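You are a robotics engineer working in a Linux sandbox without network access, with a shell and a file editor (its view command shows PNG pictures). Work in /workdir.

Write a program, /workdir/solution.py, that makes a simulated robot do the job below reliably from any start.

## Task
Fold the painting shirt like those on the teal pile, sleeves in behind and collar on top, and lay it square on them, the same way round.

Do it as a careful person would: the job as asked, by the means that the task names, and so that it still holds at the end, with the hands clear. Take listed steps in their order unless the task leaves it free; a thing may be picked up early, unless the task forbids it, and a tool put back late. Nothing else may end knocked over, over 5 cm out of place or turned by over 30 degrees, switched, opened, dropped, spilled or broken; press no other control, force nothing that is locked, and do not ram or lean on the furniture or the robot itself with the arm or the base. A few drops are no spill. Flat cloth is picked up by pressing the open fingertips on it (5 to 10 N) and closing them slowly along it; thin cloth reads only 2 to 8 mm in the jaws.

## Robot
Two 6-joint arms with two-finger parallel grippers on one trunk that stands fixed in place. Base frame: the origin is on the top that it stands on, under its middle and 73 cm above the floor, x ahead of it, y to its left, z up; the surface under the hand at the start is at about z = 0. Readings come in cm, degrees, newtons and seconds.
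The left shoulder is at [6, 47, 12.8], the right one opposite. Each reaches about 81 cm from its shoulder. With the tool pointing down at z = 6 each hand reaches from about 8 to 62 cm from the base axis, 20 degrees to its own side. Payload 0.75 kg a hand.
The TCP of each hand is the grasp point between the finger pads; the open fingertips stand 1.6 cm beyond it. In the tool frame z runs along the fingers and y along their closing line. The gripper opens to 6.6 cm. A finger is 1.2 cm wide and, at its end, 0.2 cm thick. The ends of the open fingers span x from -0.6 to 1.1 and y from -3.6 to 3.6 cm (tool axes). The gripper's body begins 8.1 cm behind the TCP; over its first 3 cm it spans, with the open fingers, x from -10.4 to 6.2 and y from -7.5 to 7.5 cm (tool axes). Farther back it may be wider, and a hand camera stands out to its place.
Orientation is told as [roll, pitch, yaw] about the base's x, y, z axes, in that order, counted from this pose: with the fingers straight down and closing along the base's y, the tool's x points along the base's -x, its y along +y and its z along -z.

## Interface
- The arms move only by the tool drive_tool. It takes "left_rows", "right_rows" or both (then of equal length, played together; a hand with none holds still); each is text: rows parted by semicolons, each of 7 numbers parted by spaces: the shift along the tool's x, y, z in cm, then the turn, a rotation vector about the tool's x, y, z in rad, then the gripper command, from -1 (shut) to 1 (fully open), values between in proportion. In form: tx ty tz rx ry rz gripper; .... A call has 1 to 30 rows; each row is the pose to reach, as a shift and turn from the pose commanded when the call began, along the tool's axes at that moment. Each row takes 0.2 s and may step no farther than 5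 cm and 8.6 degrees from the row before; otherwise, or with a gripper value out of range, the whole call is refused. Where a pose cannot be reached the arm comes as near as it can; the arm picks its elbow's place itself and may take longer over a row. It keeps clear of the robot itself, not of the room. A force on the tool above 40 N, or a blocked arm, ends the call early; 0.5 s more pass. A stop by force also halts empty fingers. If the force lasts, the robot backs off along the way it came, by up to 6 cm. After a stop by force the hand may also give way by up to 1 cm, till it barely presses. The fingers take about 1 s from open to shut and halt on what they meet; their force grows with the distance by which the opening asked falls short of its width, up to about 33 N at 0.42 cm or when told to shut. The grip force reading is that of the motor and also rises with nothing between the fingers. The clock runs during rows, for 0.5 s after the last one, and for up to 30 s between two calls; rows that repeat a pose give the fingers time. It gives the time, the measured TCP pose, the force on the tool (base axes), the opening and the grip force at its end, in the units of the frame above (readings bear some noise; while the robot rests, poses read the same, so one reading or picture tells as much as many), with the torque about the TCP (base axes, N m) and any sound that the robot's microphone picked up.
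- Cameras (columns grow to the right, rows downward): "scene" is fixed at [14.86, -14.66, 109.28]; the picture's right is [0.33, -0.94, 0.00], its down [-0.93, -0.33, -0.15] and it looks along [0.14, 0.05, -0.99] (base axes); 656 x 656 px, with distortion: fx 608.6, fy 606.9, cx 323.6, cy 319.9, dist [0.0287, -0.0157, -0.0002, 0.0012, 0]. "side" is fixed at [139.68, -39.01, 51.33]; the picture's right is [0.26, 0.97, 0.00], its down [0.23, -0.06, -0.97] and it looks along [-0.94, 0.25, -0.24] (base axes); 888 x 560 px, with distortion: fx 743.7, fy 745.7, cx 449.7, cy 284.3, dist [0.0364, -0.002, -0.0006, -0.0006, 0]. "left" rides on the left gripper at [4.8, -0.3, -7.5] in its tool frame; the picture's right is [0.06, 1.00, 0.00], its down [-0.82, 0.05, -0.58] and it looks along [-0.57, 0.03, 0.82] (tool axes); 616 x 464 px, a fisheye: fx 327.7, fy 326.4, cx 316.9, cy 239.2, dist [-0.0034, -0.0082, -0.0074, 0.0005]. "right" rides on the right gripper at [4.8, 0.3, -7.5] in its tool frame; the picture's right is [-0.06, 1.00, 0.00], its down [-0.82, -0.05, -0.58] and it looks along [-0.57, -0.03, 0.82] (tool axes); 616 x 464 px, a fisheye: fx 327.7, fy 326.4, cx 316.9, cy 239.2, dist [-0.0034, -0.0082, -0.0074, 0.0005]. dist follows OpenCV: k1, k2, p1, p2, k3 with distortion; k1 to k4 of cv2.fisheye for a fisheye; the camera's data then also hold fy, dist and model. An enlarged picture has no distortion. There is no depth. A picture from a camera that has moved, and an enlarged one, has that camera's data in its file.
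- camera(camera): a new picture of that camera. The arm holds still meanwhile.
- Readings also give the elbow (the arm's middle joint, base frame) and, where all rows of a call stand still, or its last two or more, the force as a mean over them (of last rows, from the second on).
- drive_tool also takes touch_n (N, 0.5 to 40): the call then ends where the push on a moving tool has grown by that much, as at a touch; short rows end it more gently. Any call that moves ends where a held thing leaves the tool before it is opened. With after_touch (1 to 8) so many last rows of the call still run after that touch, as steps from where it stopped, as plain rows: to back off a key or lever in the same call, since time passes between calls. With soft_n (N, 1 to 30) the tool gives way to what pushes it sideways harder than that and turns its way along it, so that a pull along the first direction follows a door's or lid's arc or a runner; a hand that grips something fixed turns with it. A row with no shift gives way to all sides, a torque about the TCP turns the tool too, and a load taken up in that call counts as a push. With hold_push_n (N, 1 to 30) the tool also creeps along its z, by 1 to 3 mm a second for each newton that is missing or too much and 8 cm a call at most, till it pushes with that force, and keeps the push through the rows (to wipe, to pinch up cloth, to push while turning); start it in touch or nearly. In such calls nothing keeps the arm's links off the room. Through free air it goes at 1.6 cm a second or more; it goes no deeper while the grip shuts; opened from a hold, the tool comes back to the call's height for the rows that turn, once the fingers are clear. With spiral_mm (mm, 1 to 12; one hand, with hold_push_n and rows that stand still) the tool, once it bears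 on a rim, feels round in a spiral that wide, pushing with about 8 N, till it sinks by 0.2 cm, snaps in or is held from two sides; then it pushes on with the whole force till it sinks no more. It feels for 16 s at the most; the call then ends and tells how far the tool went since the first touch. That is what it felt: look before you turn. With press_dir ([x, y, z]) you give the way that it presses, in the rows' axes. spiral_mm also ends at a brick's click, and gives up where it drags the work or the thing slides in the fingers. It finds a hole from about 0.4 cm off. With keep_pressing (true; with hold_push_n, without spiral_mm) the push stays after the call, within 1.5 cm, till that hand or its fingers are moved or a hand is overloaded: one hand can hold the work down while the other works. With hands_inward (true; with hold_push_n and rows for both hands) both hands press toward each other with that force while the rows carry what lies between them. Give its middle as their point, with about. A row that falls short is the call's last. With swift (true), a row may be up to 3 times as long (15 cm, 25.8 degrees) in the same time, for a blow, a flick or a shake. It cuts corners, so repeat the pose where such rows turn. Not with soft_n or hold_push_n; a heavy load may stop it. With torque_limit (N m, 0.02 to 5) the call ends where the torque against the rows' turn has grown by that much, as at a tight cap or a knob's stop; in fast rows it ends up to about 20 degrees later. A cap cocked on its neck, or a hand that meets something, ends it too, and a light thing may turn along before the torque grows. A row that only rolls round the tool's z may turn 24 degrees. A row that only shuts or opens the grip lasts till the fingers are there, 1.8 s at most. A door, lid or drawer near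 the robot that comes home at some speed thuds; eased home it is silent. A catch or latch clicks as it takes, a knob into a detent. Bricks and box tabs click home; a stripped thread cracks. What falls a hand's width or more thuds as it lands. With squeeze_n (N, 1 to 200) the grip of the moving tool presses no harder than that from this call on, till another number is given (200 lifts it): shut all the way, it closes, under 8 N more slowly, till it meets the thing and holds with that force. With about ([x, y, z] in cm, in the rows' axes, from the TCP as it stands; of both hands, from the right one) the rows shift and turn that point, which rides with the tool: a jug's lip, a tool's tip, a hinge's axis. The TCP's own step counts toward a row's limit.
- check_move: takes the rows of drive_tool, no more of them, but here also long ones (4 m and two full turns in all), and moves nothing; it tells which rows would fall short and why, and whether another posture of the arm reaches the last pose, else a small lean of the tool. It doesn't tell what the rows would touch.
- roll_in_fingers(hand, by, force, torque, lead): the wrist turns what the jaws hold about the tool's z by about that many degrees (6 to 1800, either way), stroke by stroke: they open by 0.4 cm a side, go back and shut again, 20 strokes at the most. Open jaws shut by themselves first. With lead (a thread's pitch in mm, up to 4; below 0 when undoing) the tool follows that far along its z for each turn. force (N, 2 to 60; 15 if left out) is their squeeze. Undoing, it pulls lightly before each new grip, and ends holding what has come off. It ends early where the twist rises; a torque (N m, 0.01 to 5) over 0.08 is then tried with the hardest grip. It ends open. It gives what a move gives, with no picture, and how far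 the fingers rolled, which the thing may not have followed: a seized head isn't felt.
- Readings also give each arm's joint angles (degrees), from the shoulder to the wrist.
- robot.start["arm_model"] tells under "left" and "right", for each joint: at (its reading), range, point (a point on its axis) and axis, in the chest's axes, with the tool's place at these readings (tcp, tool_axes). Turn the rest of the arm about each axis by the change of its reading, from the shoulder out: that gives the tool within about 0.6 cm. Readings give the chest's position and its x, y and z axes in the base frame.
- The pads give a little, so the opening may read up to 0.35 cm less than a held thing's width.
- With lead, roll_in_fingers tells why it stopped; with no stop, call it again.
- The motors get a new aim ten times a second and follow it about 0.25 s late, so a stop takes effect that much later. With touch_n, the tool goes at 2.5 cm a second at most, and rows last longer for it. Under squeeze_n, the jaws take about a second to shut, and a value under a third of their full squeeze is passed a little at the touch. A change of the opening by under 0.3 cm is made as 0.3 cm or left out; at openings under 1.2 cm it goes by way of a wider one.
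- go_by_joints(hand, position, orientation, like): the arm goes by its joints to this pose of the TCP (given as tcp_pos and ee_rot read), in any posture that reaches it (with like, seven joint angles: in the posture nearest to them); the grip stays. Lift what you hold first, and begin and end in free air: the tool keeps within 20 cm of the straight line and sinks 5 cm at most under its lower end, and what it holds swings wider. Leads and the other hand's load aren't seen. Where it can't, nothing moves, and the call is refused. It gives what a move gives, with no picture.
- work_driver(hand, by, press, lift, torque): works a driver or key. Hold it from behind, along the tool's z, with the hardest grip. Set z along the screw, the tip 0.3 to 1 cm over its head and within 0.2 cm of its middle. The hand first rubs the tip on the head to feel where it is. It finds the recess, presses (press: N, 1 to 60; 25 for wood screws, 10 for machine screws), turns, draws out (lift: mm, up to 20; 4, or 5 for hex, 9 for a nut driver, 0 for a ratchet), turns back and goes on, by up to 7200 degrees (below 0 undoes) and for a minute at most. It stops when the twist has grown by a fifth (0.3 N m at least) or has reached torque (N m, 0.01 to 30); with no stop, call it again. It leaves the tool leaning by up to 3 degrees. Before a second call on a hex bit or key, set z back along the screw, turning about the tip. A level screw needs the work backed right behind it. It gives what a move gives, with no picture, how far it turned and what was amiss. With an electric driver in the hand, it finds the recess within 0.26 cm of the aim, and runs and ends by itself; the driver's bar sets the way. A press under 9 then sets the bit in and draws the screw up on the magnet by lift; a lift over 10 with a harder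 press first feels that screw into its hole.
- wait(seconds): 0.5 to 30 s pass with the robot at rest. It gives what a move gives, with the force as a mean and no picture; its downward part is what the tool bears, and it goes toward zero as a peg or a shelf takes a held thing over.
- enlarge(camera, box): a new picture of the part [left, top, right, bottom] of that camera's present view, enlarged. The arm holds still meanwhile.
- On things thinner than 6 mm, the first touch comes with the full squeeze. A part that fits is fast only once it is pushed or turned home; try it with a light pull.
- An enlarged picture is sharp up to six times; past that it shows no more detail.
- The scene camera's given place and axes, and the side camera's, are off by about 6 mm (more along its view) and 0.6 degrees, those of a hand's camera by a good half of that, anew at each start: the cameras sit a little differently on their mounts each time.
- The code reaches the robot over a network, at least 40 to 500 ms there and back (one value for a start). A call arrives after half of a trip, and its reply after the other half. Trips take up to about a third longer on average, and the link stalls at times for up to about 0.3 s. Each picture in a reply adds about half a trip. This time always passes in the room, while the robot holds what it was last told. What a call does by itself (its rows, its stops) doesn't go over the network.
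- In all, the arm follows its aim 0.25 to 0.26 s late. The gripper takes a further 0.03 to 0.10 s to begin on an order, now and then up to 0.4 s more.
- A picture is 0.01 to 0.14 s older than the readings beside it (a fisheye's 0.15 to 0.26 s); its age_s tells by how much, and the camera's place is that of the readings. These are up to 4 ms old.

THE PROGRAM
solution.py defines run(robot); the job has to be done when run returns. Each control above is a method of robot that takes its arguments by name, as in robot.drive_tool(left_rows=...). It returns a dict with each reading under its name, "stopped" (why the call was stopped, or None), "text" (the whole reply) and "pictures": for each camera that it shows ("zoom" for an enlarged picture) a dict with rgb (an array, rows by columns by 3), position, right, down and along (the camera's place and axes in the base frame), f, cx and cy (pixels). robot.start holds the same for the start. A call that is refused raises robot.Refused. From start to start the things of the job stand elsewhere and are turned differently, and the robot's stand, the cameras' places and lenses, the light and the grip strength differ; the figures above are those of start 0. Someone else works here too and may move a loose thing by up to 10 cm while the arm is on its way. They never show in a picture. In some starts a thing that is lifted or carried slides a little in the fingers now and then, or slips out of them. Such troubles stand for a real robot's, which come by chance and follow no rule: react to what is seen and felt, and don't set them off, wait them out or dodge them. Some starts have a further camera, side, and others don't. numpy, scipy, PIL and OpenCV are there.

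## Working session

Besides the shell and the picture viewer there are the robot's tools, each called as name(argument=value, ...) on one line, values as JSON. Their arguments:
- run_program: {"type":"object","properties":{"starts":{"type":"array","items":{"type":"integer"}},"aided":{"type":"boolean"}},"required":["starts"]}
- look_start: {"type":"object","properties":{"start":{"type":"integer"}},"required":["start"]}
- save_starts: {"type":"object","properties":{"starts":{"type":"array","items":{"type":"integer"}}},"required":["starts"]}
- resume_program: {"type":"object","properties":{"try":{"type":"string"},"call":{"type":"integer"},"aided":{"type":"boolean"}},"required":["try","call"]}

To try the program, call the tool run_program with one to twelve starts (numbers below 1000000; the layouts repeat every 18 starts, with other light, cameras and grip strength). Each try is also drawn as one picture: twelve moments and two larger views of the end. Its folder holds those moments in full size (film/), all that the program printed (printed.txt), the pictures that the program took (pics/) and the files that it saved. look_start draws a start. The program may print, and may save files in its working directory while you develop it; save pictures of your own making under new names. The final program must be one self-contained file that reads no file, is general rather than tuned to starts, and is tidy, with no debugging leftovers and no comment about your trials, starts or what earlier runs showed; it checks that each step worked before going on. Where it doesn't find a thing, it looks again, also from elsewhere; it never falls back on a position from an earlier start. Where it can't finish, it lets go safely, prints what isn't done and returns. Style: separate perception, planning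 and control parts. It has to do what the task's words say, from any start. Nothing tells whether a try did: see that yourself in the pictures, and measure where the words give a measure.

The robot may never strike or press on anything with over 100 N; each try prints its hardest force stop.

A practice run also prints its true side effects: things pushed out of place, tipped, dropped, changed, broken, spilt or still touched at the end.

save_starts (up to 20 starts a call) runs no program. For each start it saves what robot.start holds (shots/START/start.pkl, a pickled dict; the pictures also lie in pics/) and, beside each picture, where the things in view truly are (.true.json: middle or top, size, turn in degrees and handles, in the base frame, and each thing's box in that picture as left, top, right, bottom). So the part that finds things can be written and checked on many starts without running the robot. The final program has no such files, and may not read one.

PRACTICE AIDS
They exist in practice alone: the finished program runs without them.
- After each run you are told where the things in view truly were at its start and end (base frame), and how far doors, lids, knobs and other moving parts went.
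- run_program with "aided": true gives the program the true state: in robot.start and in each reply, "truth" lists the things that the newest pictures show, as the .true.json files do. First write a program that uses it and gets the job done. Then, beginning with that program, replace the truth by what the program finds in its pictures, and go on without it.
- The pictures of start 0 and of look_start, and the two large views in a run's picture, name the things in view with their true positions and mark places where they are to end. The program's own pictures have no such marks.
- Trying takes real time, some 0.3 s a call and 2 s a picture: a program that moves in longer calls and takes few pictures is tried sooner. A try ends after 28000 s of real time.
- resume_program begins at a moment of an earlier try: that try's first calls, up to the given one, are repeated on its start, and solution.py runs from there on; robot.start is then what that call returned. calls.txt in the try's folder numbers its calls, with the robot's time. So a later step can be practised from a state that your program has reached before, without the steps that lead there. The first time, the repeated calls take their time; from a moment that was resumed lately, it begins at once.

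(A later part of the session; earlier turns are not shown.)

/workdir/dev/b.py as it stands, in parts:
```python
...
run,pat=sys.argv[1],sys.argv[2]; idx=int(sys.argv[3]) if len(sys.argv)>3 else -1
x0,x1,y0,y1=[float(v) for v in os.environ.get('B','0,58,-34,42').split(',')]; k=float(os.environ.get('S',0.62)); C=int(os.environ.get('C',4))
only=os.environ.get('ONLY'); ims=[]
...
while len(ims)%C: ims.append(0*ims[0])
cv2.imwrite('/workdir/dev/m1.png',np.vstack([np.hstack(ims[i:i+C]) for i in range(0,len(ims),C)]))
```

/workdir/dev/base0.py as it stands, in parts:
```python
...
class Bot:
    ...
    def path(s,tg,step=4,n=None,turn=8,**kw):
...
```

```bash
cd /workdir && ls runs/030_start0 runs/030_start0/pics runs/031_start0/pics | tr '\n' ' '; sed -n '/^def run/,$p' runs/030_start0/solution.py | head -80; cat runs/030_start0/log.txt | cut -c1-200 | head -40; for s in 0 1 2 3 4 5 6 7 8 9 10 11 12 13 14 15 16 17; do ls shots/$s/pics | grep -c side.png; done | tr '\n' ' '
```

```text
runs/030_start0: calls.txt film film.png log.txt pics printed.txt solution.py  runs/030_start0/pics: 050_scene.json 050_scene.png 051_zoom.json 051_zoom.png  runs/031_start0/pics: 065_scene.json 065_scene.png 066_zoom.json 066_zoom.png 080_scene.json 080_scene.png 081_zoom.json 081_zoom.png 082_side.json 082_side.png def run(robot):
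    import traceback
    robot=Spy(robot)
    try: experiment(robot,Arms(robot))
    except Exception as e:
        LOG(traceback.format_exc()); print('EXC',repr(e)[:200])
def xfold(A,h,edge,out,en,comb,inside=2.2,opening=3.6,zend=1.2,lean=25,stroke=4.5):
    edge=np.array(edge,float); out=unit(out); comb=unit(comb); en=np.array(en,float); g=edge-inside*out; c=g+out*opening/2
    yaw=jaw_yaw(h,c,out); p=hand_pose(h,at_height(c,0),yaw,level=True)
    A.pinch({h:p},opening,{h:-out})
    r=np.linalg.norm(en-g)/2; turn=wrapped(bearing(comb)-bearing(out),180)
    if abs(turn)>45: turn=SIDE[h]*(abs(wrapped(bearing(out)-90,180))+abs(wrapped(bearing(comb)-90,180)))
    P=[]
    for t in (0.12,0.3,0.5,0.7,0.88,1.0):
        q=g+(en-g)*t; z=zend*t+r*0.8*np.sin(np.pi*t)**0.8 if t<1 else zend
        P.append(hand_pose(h,at_height(q,z),yaw+turn*t,-comb*lean*t))
    A.follow({h:P},step=2.5)
    A.set_jaws([h],2.5,2)
    a=A.aim[h]
    A.follow({h:[hand_pose(h,at_height(en+comb*stroke,z),yaw+turn,-comb*lean) for z in (zend-0.2,9)]},step=2)
def home(A,h): A.go(h,hand_pose(h,[32,SIDE[h]*45,24],0))
def epose(h,edge,out,inside,opening,lean=(0,0)):
    out=unit(out); g=np.array(edge,float)-inside*out; c=g+out*opening/2
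    return hand_pose(h,at_height(c,0),jaw_yaw(h,c,out),lean,level=True),g
def arc(h,g,en,yaw0,yaw1,zend,lean0=(0,0),lean1=(0,0),k=0.8):
    g=np.array(g,float); en=np.array(en,float); r=np.linalg.norm(en-g)/2; P=[]
    for t in (0.08,0.2,0.35,0.5,0.65,0.8,0.92,1.0):
        z=zend*t+r*k*max(0,np.sin(np.pi*t))**0.8
        P.append(hand_pose(h,at_height(g+(en-g)*t,z),yaw0+(yaw1-yaw0)*t,np.array(lean0)*(1-t)+np.array(lean1)*t))
    return P
def letgo(A,way,stroke,opening=2.2,lean={}):
    A.set_jaws(list(way),opening,2)
    A.follow({h:[hand_pose(h,A.aim[h].tip+at_height(unit(w)*stroke,dz),A.aim[h].yaw,lean.get(h,(0,0))) for dz in (0.3,8)] for h,w in way.items()},step=2)
def twofold(A,own,cuff,edge,yf,extra=0.3,zend=1.3):
    s=SIDE[own]; oth=[h for h in HANDS if h!=own][0]
    pc,gc=epose(own,cuff,(-.1,s),1.8,3.2)
    out=direction(s*125); gh=np.array(edge,float)-[0,1.9*s]; c=gh+out*2.0
    ph=hand_pose(oth,at_height(c,0.3),s*35,level=True); lean=np.degrees(np.arccos(-ph.axes[2,2]))*unit(ph.axes[:2,2]); LOG('lean',F(lean))
    A.pinch({own:pc,oth:ph},3.8,{own:[0,-s],oth:-out})
    P={own:[],oth:[]}
    for a in np.radians([15,35,60,90,120,145,165,180]):
        t=a/np.pi
        for h,g,yaw,l in((own,gc,pc.yaw,np.array([0,12*s*t])),(oth,gh,s*35,lean)):
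            r=abs(g[1]-yf)
            P[h].append(hand_pose(h,[g[0],yf+s*(r*np.cos(a)-extra*t),0.9*r*np.sin(a)+zend*t+(0.5 if h==oth else 0)],yaw,l))
    A.follow(P,step=2.5)
    letgo(A,{h:(0,-s) for h in HANDS},2,lean={oth:lean})
    for h in HANDS: home(A,h)
def experiment(robot,A):
    twofold(A,'left',(15.8,25.7),(43.5,17.1),10.4); snap(robot)
    twofold(A,'right',(18.0,-21.4),(43,-14.8),-8.2,zend=1.6); snap(robot)
    robot.camera(camera='side'); robot.wait(seconds=0.5)
lean [36.0,36.0]
  drive t55.4 r57 n18  l tip[16.3,25.5,3.7] err[0.5,0.0,0.7] F[1.0,-1.0,4.0] o3.76 r tip[43.4,16.4,4.1] err[1.0,-0.4,0.8] F[2.0,4.0,3.0] o3.80 
  drive t56.6 r58 n2  l tip[16.1,25.5,1.6] err[0.6,0.1,0.6] F[0.0,-1.0,4.0] o3.76 r tip[42.8,16.8,2.2] err[1.2,-0.4,0.8] F[2.0,3.0,3.0] o3.80 
  drive t58.5 r63 n5 6.0 l tip[16.1,25.5,0.6] err[0.6,0.1,-0.4] F[0.0,-0.0,4.0] o3.76 r tip[43.2,17.6,0.8] err[1.6,0.5,-0.5] F[-7.0,-17.0,3.0] o3.80 
  drive t60.1 r69 n4 6.0 l tip[16.1,24.0,0.4] err[0.6,0.4,-0.7] F[-3.0,8.0,14.0] o0.22 r tip[44.0,16.8,0.5] err[1.4,1.2,-0.9] F[4.0,15.0,4.0] o0.22 
  drive t64.9 r86 n20  l tip[16.7,-3.0,1.2] err[0.6,0.4,-0.1] F[-4.0,14.0,-1.0] o0.22 r tip[45.3,5.8,1.3] err[1.7,0.5,-0.5] F[3.0,8.0,-2.0] o0.20 
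  drive t66.3 r93 n2  l tip[16.7,-3.1,1.1] err[0.7,0.3,-0.2] F[-3.0,13.0,-0.0] o2.22 r tip[45.4,5.8,1.3] err[1.8,0.5,-0.5] F[3.0,7.0,-2.0] o2.20 
  drive t68.4 r101 n6  l tip[16.6,-4.9,6.8] err[0.6,0.4,-2.5] F[0.0,-1.0,-5.0] o2.22 r tip[44.9,3.6,8.0] err[1.4,0.4,-1.8] F[-0.0,0.0,-6.0] o2.20 
  pic 10 scene [[47.9,4.9,2.0],[46.5,-13.8,0.5],[17.0,-18.6,1.1],[15.6,-4.3,1.3]] [6.8,1.1,0.2] 0.69 3.2
  pic 11 scene [[47.9,4.9,2.0],[46.5,-13.8,0.5],[17.0,-18.6,1.1],[15.6,-4.3,1.3]] [6.8,1.1,0.2] 0.69 3.2
lean [40.0,-28.0]
  drive t78.7 r112 n18  r tip[18.1,-21.3,3.1] err[0.1,-0.1,0.1] F[1.0,1.0,4.0] o3.80 l tip[41.9,-14.3,2.7] err[0.1,0.3,-0.6] F[0.0,-1.0,2.0] o3.82 
  drive t79.9 r114 n2  r tip[18.1,-21.2,1.1] err[0.1,-0.1,0.1] F[1.0,2.0,4.0] o3.80 l tip[41.9,-14.4,1.0] err[0.1,0.3,-0.3] F[-5.0,8.0,7.0] o3.80 
  drive t81.8 r121 n5 6.0 r tip[18.0,-21.1,-0.0] err[0.1,-0.0,-1.0] F[-0.0,-2.0,11.0] o3.78 l tip[41.9,-14.7,1.0] err[0.1,0.0,-0.3] F[-7.0,14.0,7.0] o3.80 
  drive t83.4 r128 n4 6.0 r tip[18.0,-19.5,0.0] err[0.1,-0.3,-1.0] F[-2.0,-9.0,11.0] o0.26 l tip[42.8,-14.0,1.0] err[-0.1,-0.8,-0.3] F[3.0,-14.0,8.0] o0.20 
  drive t87.1 r144 n18  r tip[18.2,-0.9,8.3] err[-0.1,-4.4,6.7] F[-2.0,-13.0,-2.0] o0.26 l tip[43.0,-4.0,1.6] err[0.0,-0.8,-0.4] F[4.0,-10.0,-4.0] o0.20 right hand out of reach, approached as far as t
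Traceback (most recent call last):
  File "solution.py", line 278, in run
    try: experiment(robot,Arms(robot))
         ~~~~~~~~~~^^^^^^^^^^^^^^^^^^^
  File "solution.py", line 325, in experiment
    twofold(A,'right',(18.0,-21.4),(43,-14.8),-8.2,zend=1.6); snap(robot)
    ~~~~~~~^^^^^^^^^^^^^^^^^^^^^^^^^^^^^^^^^^^^^^^^^^^^^^^^^
  File "solution.py", line 320, in twofold
    A.follow(P,step=2.5)
    ~~~~~~~~^^^^^^^^^^^^
  File "solution.py", line 199, in follow
    raise Setback(trouble)
<run_path>.Setback: right hand out of reach, approached as far as the arm can: row 14 (row 14: the arm would meet the other arm; short by 2.3 cm and 1.0 degrees)

1 1 1 1 1 1 1 1 1 1 1 1 1 1 1 1 1 1 
```

View /workdir/runs/031_start0/pics/066_zoom.png

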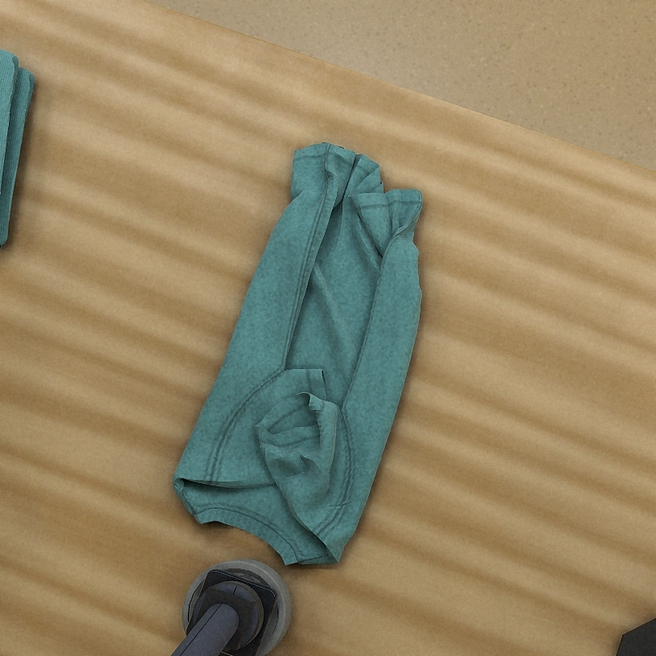

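View /workdir/runs/031_start0/pics/081_zoom.png

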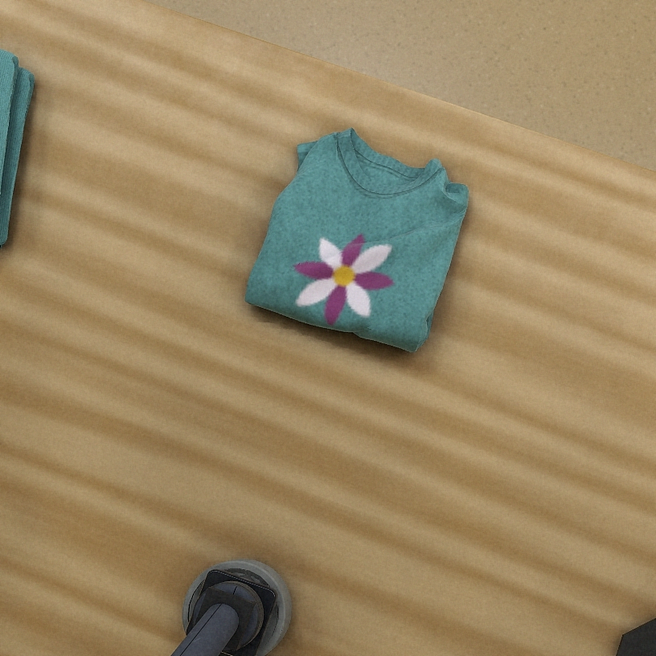

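View /workdir/runs/047_start1/film.png

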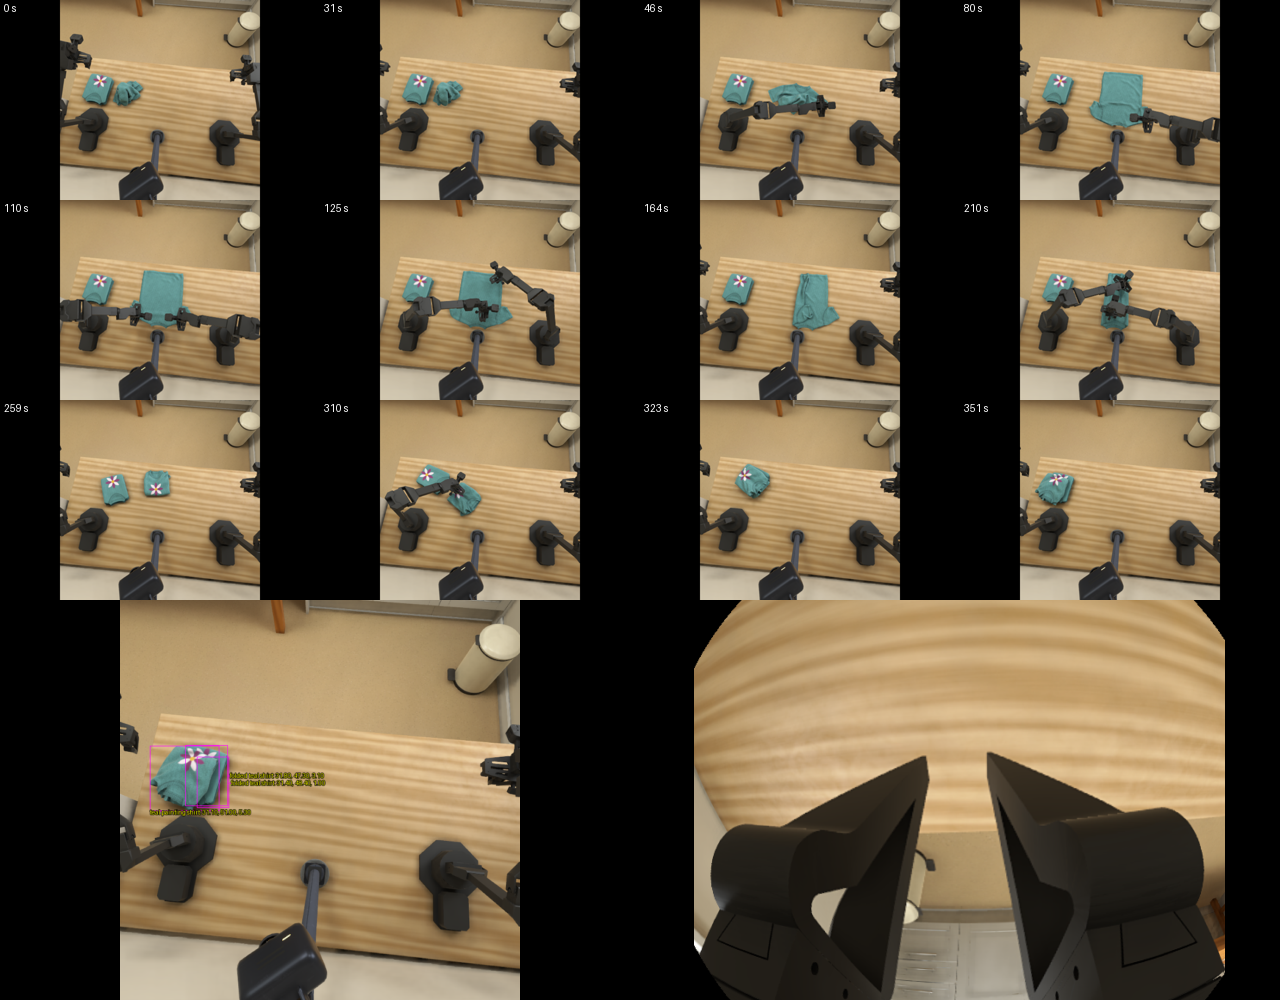

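```bash
cd /workdir && cat > dev/row.py <<'EOF'
"""row.py RUN starts patterns(with :index) -> dev/m1.png ; one row per start, each tile centred on the cloth"""
import sys,glob,cv2,numpy as np,os
run,starts,pats=sys.argv[1],sys.argv[2].split(','),sys.argv[3:]
k=float(os.environ.get('S',0.7)); rows=[]
for s in starts:
    tiles=[]
    for p in pats:
        name,idx,box=(p.split(':')+['',''])[:3]
        x0,x1,y0,y1=[float(v) for v in (box or os.environ.get('B','0,58,-34,42')).split(',')]
        f=sorted(glob.glob('/workdir/runs/%s_start%s/v*%s*.png'%(run,s,name)))
        try: f=f[int(idx or 0)]; im=cv2.imread(f)
        except IndexError: f='none....'; im=np.zeros((592,992,3),'u1')
        H,W=im.shape[:2]
        im=im[int(H-(x1+8)*8):int(H-(x0+8)*8),int(W-(y1+50)*8):int(W-(y0+50)*8)]; im=cv2.resize(im,None,fx=k,fy=k,interpolation=cv2.INTER_AREA)
        for c,t in (((255,255,255),2),((0,0,0),1)): cv2.putText(im,s+' '+os.path.basename(f)[:-4],(3,14),0,0.45,c,t)
        tiles.append(im)
    rows.append(np.hstack(tiles))
n=int(os.environ.get('C',1))
while len(rows)%n: rows.append(0*rows[0])
cv2.imwrite('/workdir/dev/m1.png',np.vstack([np.hstack(rows[i:i+n]) for i in range(0,len(rows),n)]))
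EOF
S=0.8 python3 dev/row.py 047 1,4,8,10 lay_on_pile:0:16,58,-18,56 peek:0:16,58,-12,56 peek:1:16,58,14,58 laid:0:16,58,14,58
```

```text
(no output)
```

View /workdir/dev/m1.png

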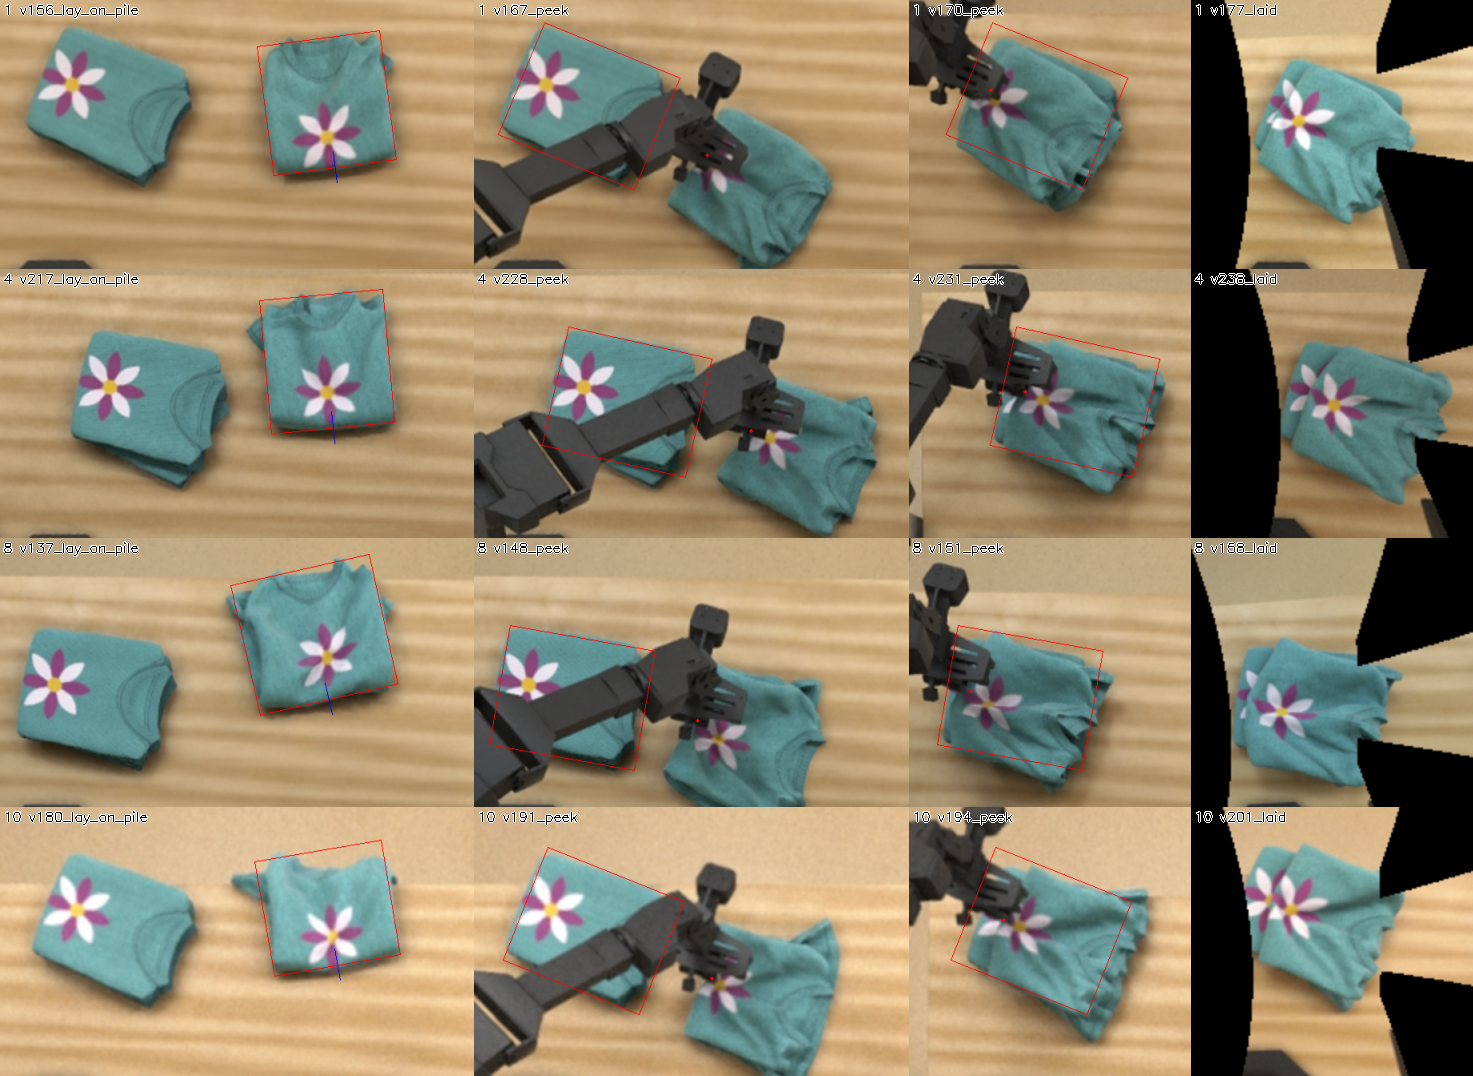

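```bash
cd /workdir
sed -n 60,125p runs/047_start1/calls.txt | cut -c1-110; cat dev/clear.py; cat dev/t5.py; cat dev/lib.py
```

```text
60 117.1 s go_by_joints
61 117.2 s camera
62 117.4 s camera
63 120.2 s go_by_joints
64 122.0 s go_by_joints
65 123.5 s drive_tool
66 125.3 s drive_tool
67 127.3 s drive_tool
68 128.6 s drive_tool
69 130.2 s go_by_joints
70 132.8 s go_by_joints
71 132.9 s camera
72 135.6 s go_by_joints
73 137.6 s go_by_joints
74 139.0 s drive_tool
75 139.0 s camera
76 139.2 s camera
77 140.2 s drive_tool
78 141.2 s drive_tool
79 142.8 s drive_tool
80 144.2 s drive_tool
81 145.8 s drive_tool
82 150.1 s drive_tool
83 150.9 s drive_tool
84 157.7 s drive_tool
85 159.5 s drive_tool
86 161.4 s go_by_joints
87 164.0 s go_by_joints
88 164.1 s camera
89 166.4 s go_by_joints
90 168.6 s go_by_joints
91 170.2 s drive_tool
92 172.0 s drive_tool
93 174.7 s drive_tool
94 176.0 s drive_tool
95 178.0 s go_by_joints
96 180.3 s go_by_joints
97 180.4 s camera
98 182.8 s go_by_joints
99 185.2 s go_by_joints
100 186.6 s drive_tool
101 186.6 s camera
102 186.7 s camera
103 187.8 s drive_tool
104 188.8 s drive_tool
105 190.3 s drive_tool
106 191.7 s drive_tool
107 193.5 s drive_tool
108 197.9 s drive_tool
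109 198.7 s drive_tool
110 210.1 s drive_tool
111 211.9 s drive_tool
112 214.2 s go_by_joints
113 216.5 s go_by_joints
114 216.6 s camera
115 219.4 s go_by_joints
116 221.7 s go_by_joints
117 223.1 s drive_tool
118 223.1 s camera
119 223.2 s camera
120 224.4 s drive_tool
121 225.4 s drive_tool
122 226.9 s drive_tool
123 228.3 s drive_tool
124 233.7 s drive_tool
125 234.5 s drive_tool
import numpy as np
def caps(hand,p,SH):
    A=p.axes; T=p.position; L=lambda x,y,z:T+A@np.array([x,y,z],float)
    W=L(0,0,-20); d=W-SH[hand]; n=np.linalg.norm(d); u=d/n
    up=np.array([0,0,1.])-u*u[2]; up/=np.linalg.norm(up); E=SH[hand]+d/2+up*np.sqrt(max(30.3**2-n*n/4,0))
    return [(L(0,-5.5,-9.6),L(0,5.5,-9.6),2.4),(L(-8.2,0,-9.6),L(4.2,0,-8.5),2.3),(L(0,0,-9.6),W,3.2),(W,E,3.2),(E,SH[hand],4),(L(0,0,1),L(0,0,-8),1.5)]
def seg(a,b,c,d):
    s=np.linspace(0,1,15)[:,None]; P=a+s*(b-a); Q=c+s*(d-c); return np.linalg.norm(P[:,None]-Q[None],axis=-1).min()
def gap(pl,pr,SH): return min(seg(a,b,c,d)-r-q for a,b,r in caps('left',pl,SH) for c,d,q in caps('right',pr,SH))
def mast(hand,p,SH): return min(seg(a,b,np.zeros(3),np.array([7,-7,50.]))-r-2 for a,b,r in caps(hand,p,SH))
def floor(hand,p,SH): return min(min(a[2],b[2])-r for a,b,r in caps(hand,p,SH)[:4])
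from lib import *; from clear import *
def show(paths):
    print('  gap',[round(gap(l,r,SHOULDER),1) for l,r in zip(paths['left'],paths['right'])])
    for h in HANDS: print('  ',h,'mast %.1f floor %.1f'%(min(mast(h,p,SHOULDER) for p in paths[h]),min(floor(h,p,SHOULDER) for p in paths[h])),'yaw %.0f'%paths[h][0].yaw,np.round([paths[h][0].tip,paths[h][-1].tip]).tolist(),'lean',[round(np.linalg.norm(p.lean)) for p in paths[h]])
def sp(x,y,h):
    place=Place(np.array([x,y],float),h); return Spread(place,polygon_mask(place.points(WHOLE_SHIRT)))
for own in HANDS:
    s=sp(6,-9*SIDE[own],0)
    P=side_pinches(s,own); grips={h:p.pose.shifted(at_height(-p.out*p.opening/2,0)) for h,p in P.items()}
    print('fold',own); show({h:[grips[h]]+p for h,p in side_fold_paths(s.place,working_place(own,3),own,grips,9.3).items()})
for s,own in ((sp(7,0,0),'left'),(sp(12,-3,10),'left'),(sp(6,-3,0),'right'),(sp(6,-13,-5),'left')):
    print('slide',own); show(slide_paths(s,working_place(own,9)))
for y in (0,3):
    s=sp(6,y,0); P=collar_pinches(s); print('half'); show({h:[P[h].pose]+p for h,p in half_fold_paths(s,{h:p.pose for h,p in P.items()}).items()})
for off in (15.7,12,7):
    print('lay',off); show(lay_paths({'left':15.7,'right':-off},-1,LIFT+SWING+LANDING))
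import time,glob,sys,json,pickle
sys.path.insert(0,'/workdir/dev')
from geo import load; from mont import mont
exec(''.join(open(f).read() for f in sorted(glob.glob('/workdir/dev/s[0-9]_*.py'))))
def picture(cam,z,box=(0,56,-32,36),k=2):
    px=project(cam,lifted(GRID,z)).astype('f4'); im=cv2.remap(np.ascontiguousarray(cam['rgb'][...,::-1]),px[...,0],px[...,1],cv2.INTER_LINEAR); return im
class Draw:
    def __init__(s,im,box=(0,56,-32,36),k=1.5):
        s.b=box; s.k=k/CELL; i0,i1,j0,j1=[int((v-CORNER[n//2])/CELL) for n,v in enumerate(box)]
        s.im=cv2.resize(im[i0:i1,j0:j1][::-1,::-1],None,fx=k,fy=k)
    def p(s,q): return (int((s.b[3]-q[1]-CELL/2)*s.k),int((s.b[1]-q[0]-CELL/2)*s.k))
    def dot(s,q,c=(0,0,255),r=2): cv2.circle(s.im,s.p(q),r,c,-1)
    def line(s,P,c=(0,0,255),closed=False): cv2.polylines(s.im,[np.array([s.p(q) for q in P])],closed,c,1)
```

```bash
cd /workdir && for s in 1 4 7 8 10; do echo "### $s"; sed -n '/== fold_in_half/,$p' runs/047_start$s/log.txt | grep "^look\|pushes\|^stack\|PACKET\|pinched" | cut -c1-230; done; cat runs/047_start1/printed.txt | tail -20
```

```text
### 1
look #114 area 752 true mid[25.7,3.7,0.7] corners[[47.1,5.7,1.9],[45.5,-4.4,0.5],[13.3,6.1,1.4],[14.7,-0.1,1.4]] neck[6.4,2.8,0.2] top3.0 open0.51
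  pinched l[9.9,8.6,1.4] want[9.9,9.0] o0.27 r[11.1,-3.3,0.8] want[11.1,-3.4] o0.24
look #130 area 378 true mid[39.5,4.3,1.6] corners[[49.0,5.4,0.9],[47.6,-5.2,0.8],[40.4,-1.9,2.4],[34.1,4.9,0.4]] neck[49.8,5.8,1.0] top4.3 open0.26
PACKET [41.8,4.8,-172.5] [20.3,19.4] length 1.17 width 0.22 sticking out 0.79 hollow 0.46 off the middle 0.32
stack [31.9,48.2,-7.0] true ['[29.8,48.5,-11.0]', '[30.8,48.1,-8.0]']
pushes w-90 s0 l13 t31 c-3.1 ->[33.8,35.5,24.2] | w0 s-9 l9 t46 c-4.5 ->[41.0,41.0,70.0]
stack [32.7,35.7,22.1] true ['[30.5,35.4,20.0]', '[31.5,35.6,21.0]']
pushes w0 s-13 l10 t48 c-3.6 ->[41.0,41.0,70.0]
stack [41.2,42.2,55.4] true ['[39.7,41.5,54.0]', '[39.9,41.9,54.0]']
pushes w-180 s0 l5 t15 c-3.8 ->[39.0,38.0,70.0]
stack [39.0,39.1,61.8] true ['[37.8,38.6,60.0]', '[37.6,38.8,61.0]']
pushes w-90 s-5 l2 t8 c-3.7 ->[41.0,38.0,70.0]
stack [41.2,37.9,67.7] true ['[39.7,37.5,66.0]', '[39.9,37.6,66.0]']
look #156 area 378 true mid[39.5,4.3,1.6] corners[[49.0,5.4,0.9],[47.6,-5.2,0.8],[40.4,-1.9,2.4],[34.1,4.9,0.4]] neck[49.8,5.8,1.0] top4.3 open0.26
PACKET [41.8,4.8,-172.6] [20.3,19.4] length 1.17 width 0.21 sticking out 0.78 hollow 0.46 off the middle 0.32
  pinched l[34.3,3.5,0.4] want[34.2,3.9] o0.33
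stack [38.5,38.6,57.3] true ['[39.8,37.6,66.0]', '[40.2,38.0,65.0]']
pushes w90 s11 l15 t-75 c4.6 ->[31.9,48.2,-7.0]
stack [35.2,50.5,-25.0] true ['[33.8,47.5,-13.0]', '[34.5,46.3,-13.0]']
pushes w-180 s0 l3 t8 c-3.2 ->[31.9,48.2,-7.0]
stack [32.0,51.5,-20.3] true ['[31.4,48.4,-9.0]', '[31.8,47.3,-10.0]']
### 4
look #167 area 788 true mid[27.4,4.1,0.8] corners[[47.2,16.7,0.6],[48.0,2.4,1.7],[14.8,5.9,1.8],[16.1,1.2,1.2]] neck[8.1,4.0,0.2] top3.1 open0.54
look #181 area 766 true mid[27.6,4.2,0.8] corners[[47.2,16.6,0.6],[47.9,2.3,1.7],[15.3,6.1,1.9],[16.5,1.3,1.2]] neck[8.7,4.0,0.2] top3.1 open0.53
  pinched l[13.9,9.7,0.6] want[13.9,9.8] o0.62 r[13.5,-2.5,0.6] want[13.6,-2.7] o0.43
look #197 area 393 true mid[42.5,4.6,1.5] corners[[48.7,16.8,0.5],[49.2,2.4,0.9],[46.5,2.1,1.0],[45.7,3.9,0.6]] neck[53.5,5.7,0.2] top3.9 open0.28
PACKET [43.4,4.7,-174.6] [20.9,19.4] length 0.91 width 0.21 sticking out 1.42 hollow 0.49 off the middle 0.23
stack [31.2,37.8,-1.1] true ['[30.0,38.3,-5.0]', '[31.0,38.4,-2.0]']
pushes w-90 s0 l3 t4 c-1.5 ->[31.2,34.8,2.5] | w0 s-18 l11 t67 c-4.6 ->[41.0,38.0,70.0]
stack [31.2,35.1,2.7] true ['[29.9,36.0,0.0]', '[31.0,35.7,1.0]']
pushes w0 s-19 l11 t67 c-4.3 ->[41.0,38.0,70.0]
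stack [40.8,38.4,46.2] true ['[38.5,39.3,34.0]', '[40.6,38.9,45.0]']
pushes w-180 s-8 l8 t31 c-3.2 ->[36.0,32.0,77.0]
stack [37.1,31.9,77.4] true ['[35.4,32.1,65.0]', '[36.8,32.2,76.0]']
look #217 area 393 true mid[42.5,4.6,1.5] corners[[48.7,16.8,0.5],[49.2,2.4,0.9],[46.5,2.1,1.0],[45.7,3.9,0.6]] neck[53.5,5.7,0.2] top3.9 open0.28
PACKET [43.4,4.8,-174.7] [20.9,19.4] length 0.92 width 0.22 sticking out 1.42 hollow 0.48 off the middle 0.23
  pinched l[35.6,4.0,0.1] want[35.6,4.0] o0.47
stack [34.5,31.0,67.7] true ['[35.5,32.5,65.0]', '[37.2,33.5,75.0]']
pushes w-90 s0 l3 t-4 c1.5 ->[40.0,31.2,73.8] | w90 s16 l12 t-75 c5.7 ->[31.2,37.8,-1.1]
stack [37.6,30.0,73.7] true ['[38.0,31.5,73.0]', '[40.1,32.9,83.0]']
pushes w90 s12 l12 t-84 c7.1 ->[31.2,37.8,-1.1]
stack [28.3,39.8,9.6] true ['[30.1,38.6,18.0]', '[32.0,39.1,20.0]']
pushes w-90 s0 l5 t-12 c3.1 ->[31.6,33.3,7.3] | w90 s2 l5 t-8 c2.0 ->[31.2,37.8,-1.1]
stack [29.8,35.5,-3.4] true ['[30.9,34.2,7.0]', '[33.1,34.2,8.0]']
pushes w90 s3 l4 t-7 c1.7 ->[31.2,37.8,-1.1]
stack [30.0,38.8,-16.9] true ['[30.9,37.6,-6.0]', '[32.9,36.7,-6.0]']
### 7
look #199 area 830 true mid[26.4,6.8,0.8] corners[[47.9,17.5,1.6],[46.6,-0.2,2.3],[12.9,7.2,0.6],[20.1,14.9,2.9]] neck[7.0,5.8,0.2] top3.5 open0.56
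  pinched l[10.1,9.2,0.8] want[10.1,9.5] o0.41 r[12.1,-2.4,1.3] want[12.0,-2.9] o0.22
look #215 area 444 true mid[39.5,9.7,1.5] corners[[50.1,18.2,1.6],[47.1,-1.3,2.5],[34.7,4.8,0.5],[38.9,19.6,0.7]] neck[51.2,11.3,0.3] top4.9 open0.31
PACKET [41.6,8.5,-177.8] [21.3,21.8] length 0.72 width 1.33 sticking out 1.07 hollow 0.95 off the middle 0.32
stack [32.9,34.2,-6.3] true ['[31.5,36.2,-11.0]', '[32.5,35.8,-8.0]']
pushes w-180 s0 l3 t11 c-4.6 ->[29.9,34.2,4.5] | w0 s-14 l10 t66 c-5.4 ->[39.0,38.0,70.0]
stack [30.6,34.3,4.1] true ['[29.2,35.5,0.0]', '[30.1,36.0,2.0]']
pushes w0 s-17 l12 t66 c-4.1 ->[41.0,38.0,70.0]
stack [39.6,36.8,63.5] true ['[39.6,37.7,60.0]', '[39.1,38.4,62.0]']
look #229 area 441 true mid[39.5,9.7,1.4] corners[[50.1,18.2,1.6],[47.1,-1.3,2.5],[34.7,4.8,0.5],[38.9,19.5,0.6]] neck[51.2,11.4,0.3] top4.9 open0.31
PACKET [41.5,8.4,-179.6] [21.2,21.9] length 0.76 width 1.35 sticking out 0.90 hollow 0.88 off the middle 0.27
  pinched l[33.6,8.2,0.3] want[33.5,8.3] o0.29
stack [40.3,37.3,69.6] true ['[39.9,38.3,60.0]', '[40.1,40.3,61.0]']
pushes w0 s0 l3 t-7 c3.1 ->[41.1,39.4,56.3] | w-180 s13 l11 t-63 c4.9 ->[32.9,33.0,-6.3]
stack [40.9,38.7,66.2] true ['[40.5,39.8,57.0]', '[40.7,41.7,59.0]']
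pushes w0 s0 l3 t4 c-1.5 ->[41.5,40.9,63.7] | w-180 s14 l12 t-70 c4.7 ->[32.9,33.0,-6.3]
stack [41.3,40.1,68.1] true ['[41.0,41.3,59.0]', '[41.2,43.2,60.0]']
pushes w-180 s15 l10 t-63 c5.4 ->[34.1,33.0,-1.3]
stack [35.6,30.3,15.0] true ['[33.5,31.7,16.0]', '[34.1,32.7,18.0]']
pushes w90 s8 l4 t-15 c4.1 ->[34.1,34.2,-6.3]
stack [34.9,32.8,5.9] true ['[33.0,33.9,8.0]', '[33.7,35.3,9.0]']
### 8
look #107 area 858 true mid[26.8,4.7,0.8] corners[[48.0,19.3,0.2],[46.0,-5.1,1.5],[15.4,7.2,1.1],[16.9,1.7,1.1]] neck[8.0,4.3,0.2] top2.9 open0.58
  pinched l[10.5,10.4,0.5] want[10.7,10.7] o0.34 r[10.6,-1.6,0.9] want[10.5,-1.8] o0.49
look #123 area 439 true mid[41.9,5.6,1.4] corners[[49.1,20.2,0.3],[49.1,-4.4,1.2],[45.0,5.8,0.7],[38.2,8.3,0.8]] neck[53.2,6.9,-0.1] top4.7 open0.32
PACKET [42.8,6.7,-167.1] [20.8,22.1] length 0.94 width 1.46 sticking out 1.11 hollow 0.57 off the middle 0.53
stack [38.3,41.0,4.6] true ['[37.1,40.1,1.0]', '[38.3,40.7,4.0]']
pushes w-90 s0 l9 t32 c-4.6 ->[41.4,32.7,37.0] | w90 s-11 l8 t40 c-4.9 ->[36.0,38.0,77.0]
stack [40.9,33.5,31.5] true ['[40.1,33.3,26.0]', '[40.9,33.2,31.0]']
pushes w90 s-11 l11 t53 c-4.2 ->[33.0,41.0,84.0]
stack [32.9,40.5,80.1] true ['[32.2,39.3,75.0]', '[32.8,39.9,80.0]']
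look #137 area 439 true mid[41.9,5.6,1.4] corners[[49.1,20.2,0.3],[49.1,-4.4,1.2],[45.0,5.8,0.7],[38.2,8.3,0.8]] neck[53.2,6.9,-0.1] top4.7 open0.32
PACKET [42.8,6.7,-167.3] [20.8,22.1] length 0.97 width 1.47 sticking out 1.09 hollow 0.56 off the middle 0.54
  pinched l[35.3,5.0,0.4] want[35.2,5.0] o0.52
stack [28.8,39.0,67.6] true ['[32.3,39.4,74.0]', '[33.0,40.8,78.0]']
pushes w-180 s0 l9 t-32 c4.6 ->[28.9,32.5,47.7] | w0 s10 l14 t-38 c1.6 ->[39.5,41.0,9.6]
stack [24.2,33.4,38.6] true ['[29.2,33.1,48.0]', '[29.3,33.1,49.0]']
pushes w0 s0 l15 t-36 c3.1 ->[40.8,40.8,15.0] | w-180 s12 l3 t-10 c2.5 ->[38.3,39.8,4.6]
stack [35.5,43.2,10.6] true ['[39.0,40.5,23.0]', '[39.9,40.6,22.0]']
pushes w-90 s0 l3 t-4 c1.5 ->[40.0,37.9,19.4] | w90 s17 l4 t-15 c2.6 ->[38.3,41.0,4.6]
stack [36.1,41.4,5.5] true ['[39.3,39.1,20.0]', '[40.4,38.8,18.0]']
### 10
look #138 area 733 true mid[29.2,5.2,0.6] corners[[47.0,19.2,1.1],[50.0,-3.1,0.0],[17.1,6.4,2.2],[18.1,2.5,1.2]] neck[9.8,4.6,0.2] top3.3 open0.53
  pinched l[12.1,10.1,0.5] want[11.9,10.4] o0.35 r[12.3,-2.0,0.4] want[12.3,-2.1] o0.32
look #154 area 325 true mid[43.1,5.1,0.8] corners[[47.6,20.4,1.2],[49.4,-6.0,-5.0],[47.3,1.1,0.6],[38.2,8.1,0.5]] neck[51.5,5.9,-4.0] top4.5 open0.26
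PACKET [42.0,4.7,-170.3] [18.1,20.0] length 2.20 width 0.49 sticking out 2.48 hollow 0.99 off the middle 0.09
stack [31.4,44.7,2.5] true ['[31.5,45.6,-1.0]', '[32.5,46.0,2.0]']
pushes w-90 s0 l11 t26 c-3.1 ->[34.4,34.2,28.9] | w0 s-3 l10 t41 c-4.8 ->[41.0,41.0,70.0]
stack [34.2,34.5,33.7] true ['[34.2,35.6,32.0]', '[35.2,35.6,33.0]']
pushes w0 s-15 l6 t36 c-4.9 ->[39.0,38.0,70.0]
stack [38.9,37.8,55.0] true ['[39.4,38.5,53.0]', '[39.9,39.0,54.0]']
pushes w0 s-5 l4 t15 c-3.9 ->[41.0,41.0,70.0]
stack [40.7,40.3,60.3] true ['[41.5,41.0,59.0]', '[41.8,41.5,59.0]']
pushes w-180 s-12 l3 t10 c-1.9 ->[39.0,38.0,70.0]
stack [38.5,37.2,68.2] true ['[39.2,37.7,67.0]', '[39.5,38.3,68.0]']
look #180 area 325 true mid[43.1,5.1,0.8] corners[[47.6,20.4,1.2],[49.4,-6.0,-5.0],[47.3,1.1,0.6],[38.2,8.1,0.5]] neck[51.5,5.9,-4.0] top4.5 open0.26
PACKET [42.0,4.7,-170.3] [18.1,20.0] length 2.19 width 0.49 sticking out 2.49 hollow 1.00 off the middle 0.10
  pinched l[35.9,3.3,0.3] want[35.7,3.6] o0.59
stack [36.2,34.3,63.9] true ['[39.2,37.7,67.0]', '[39.5,38.3,68.0]']
pushes w90 s8 l11 t-66 c6.5 ->[31.4,44.7,2.5]
stack [26.5,44.5,3.5] true ['[30.5,45.0,7.0]', '[31.5,45.4,8.0]']
```

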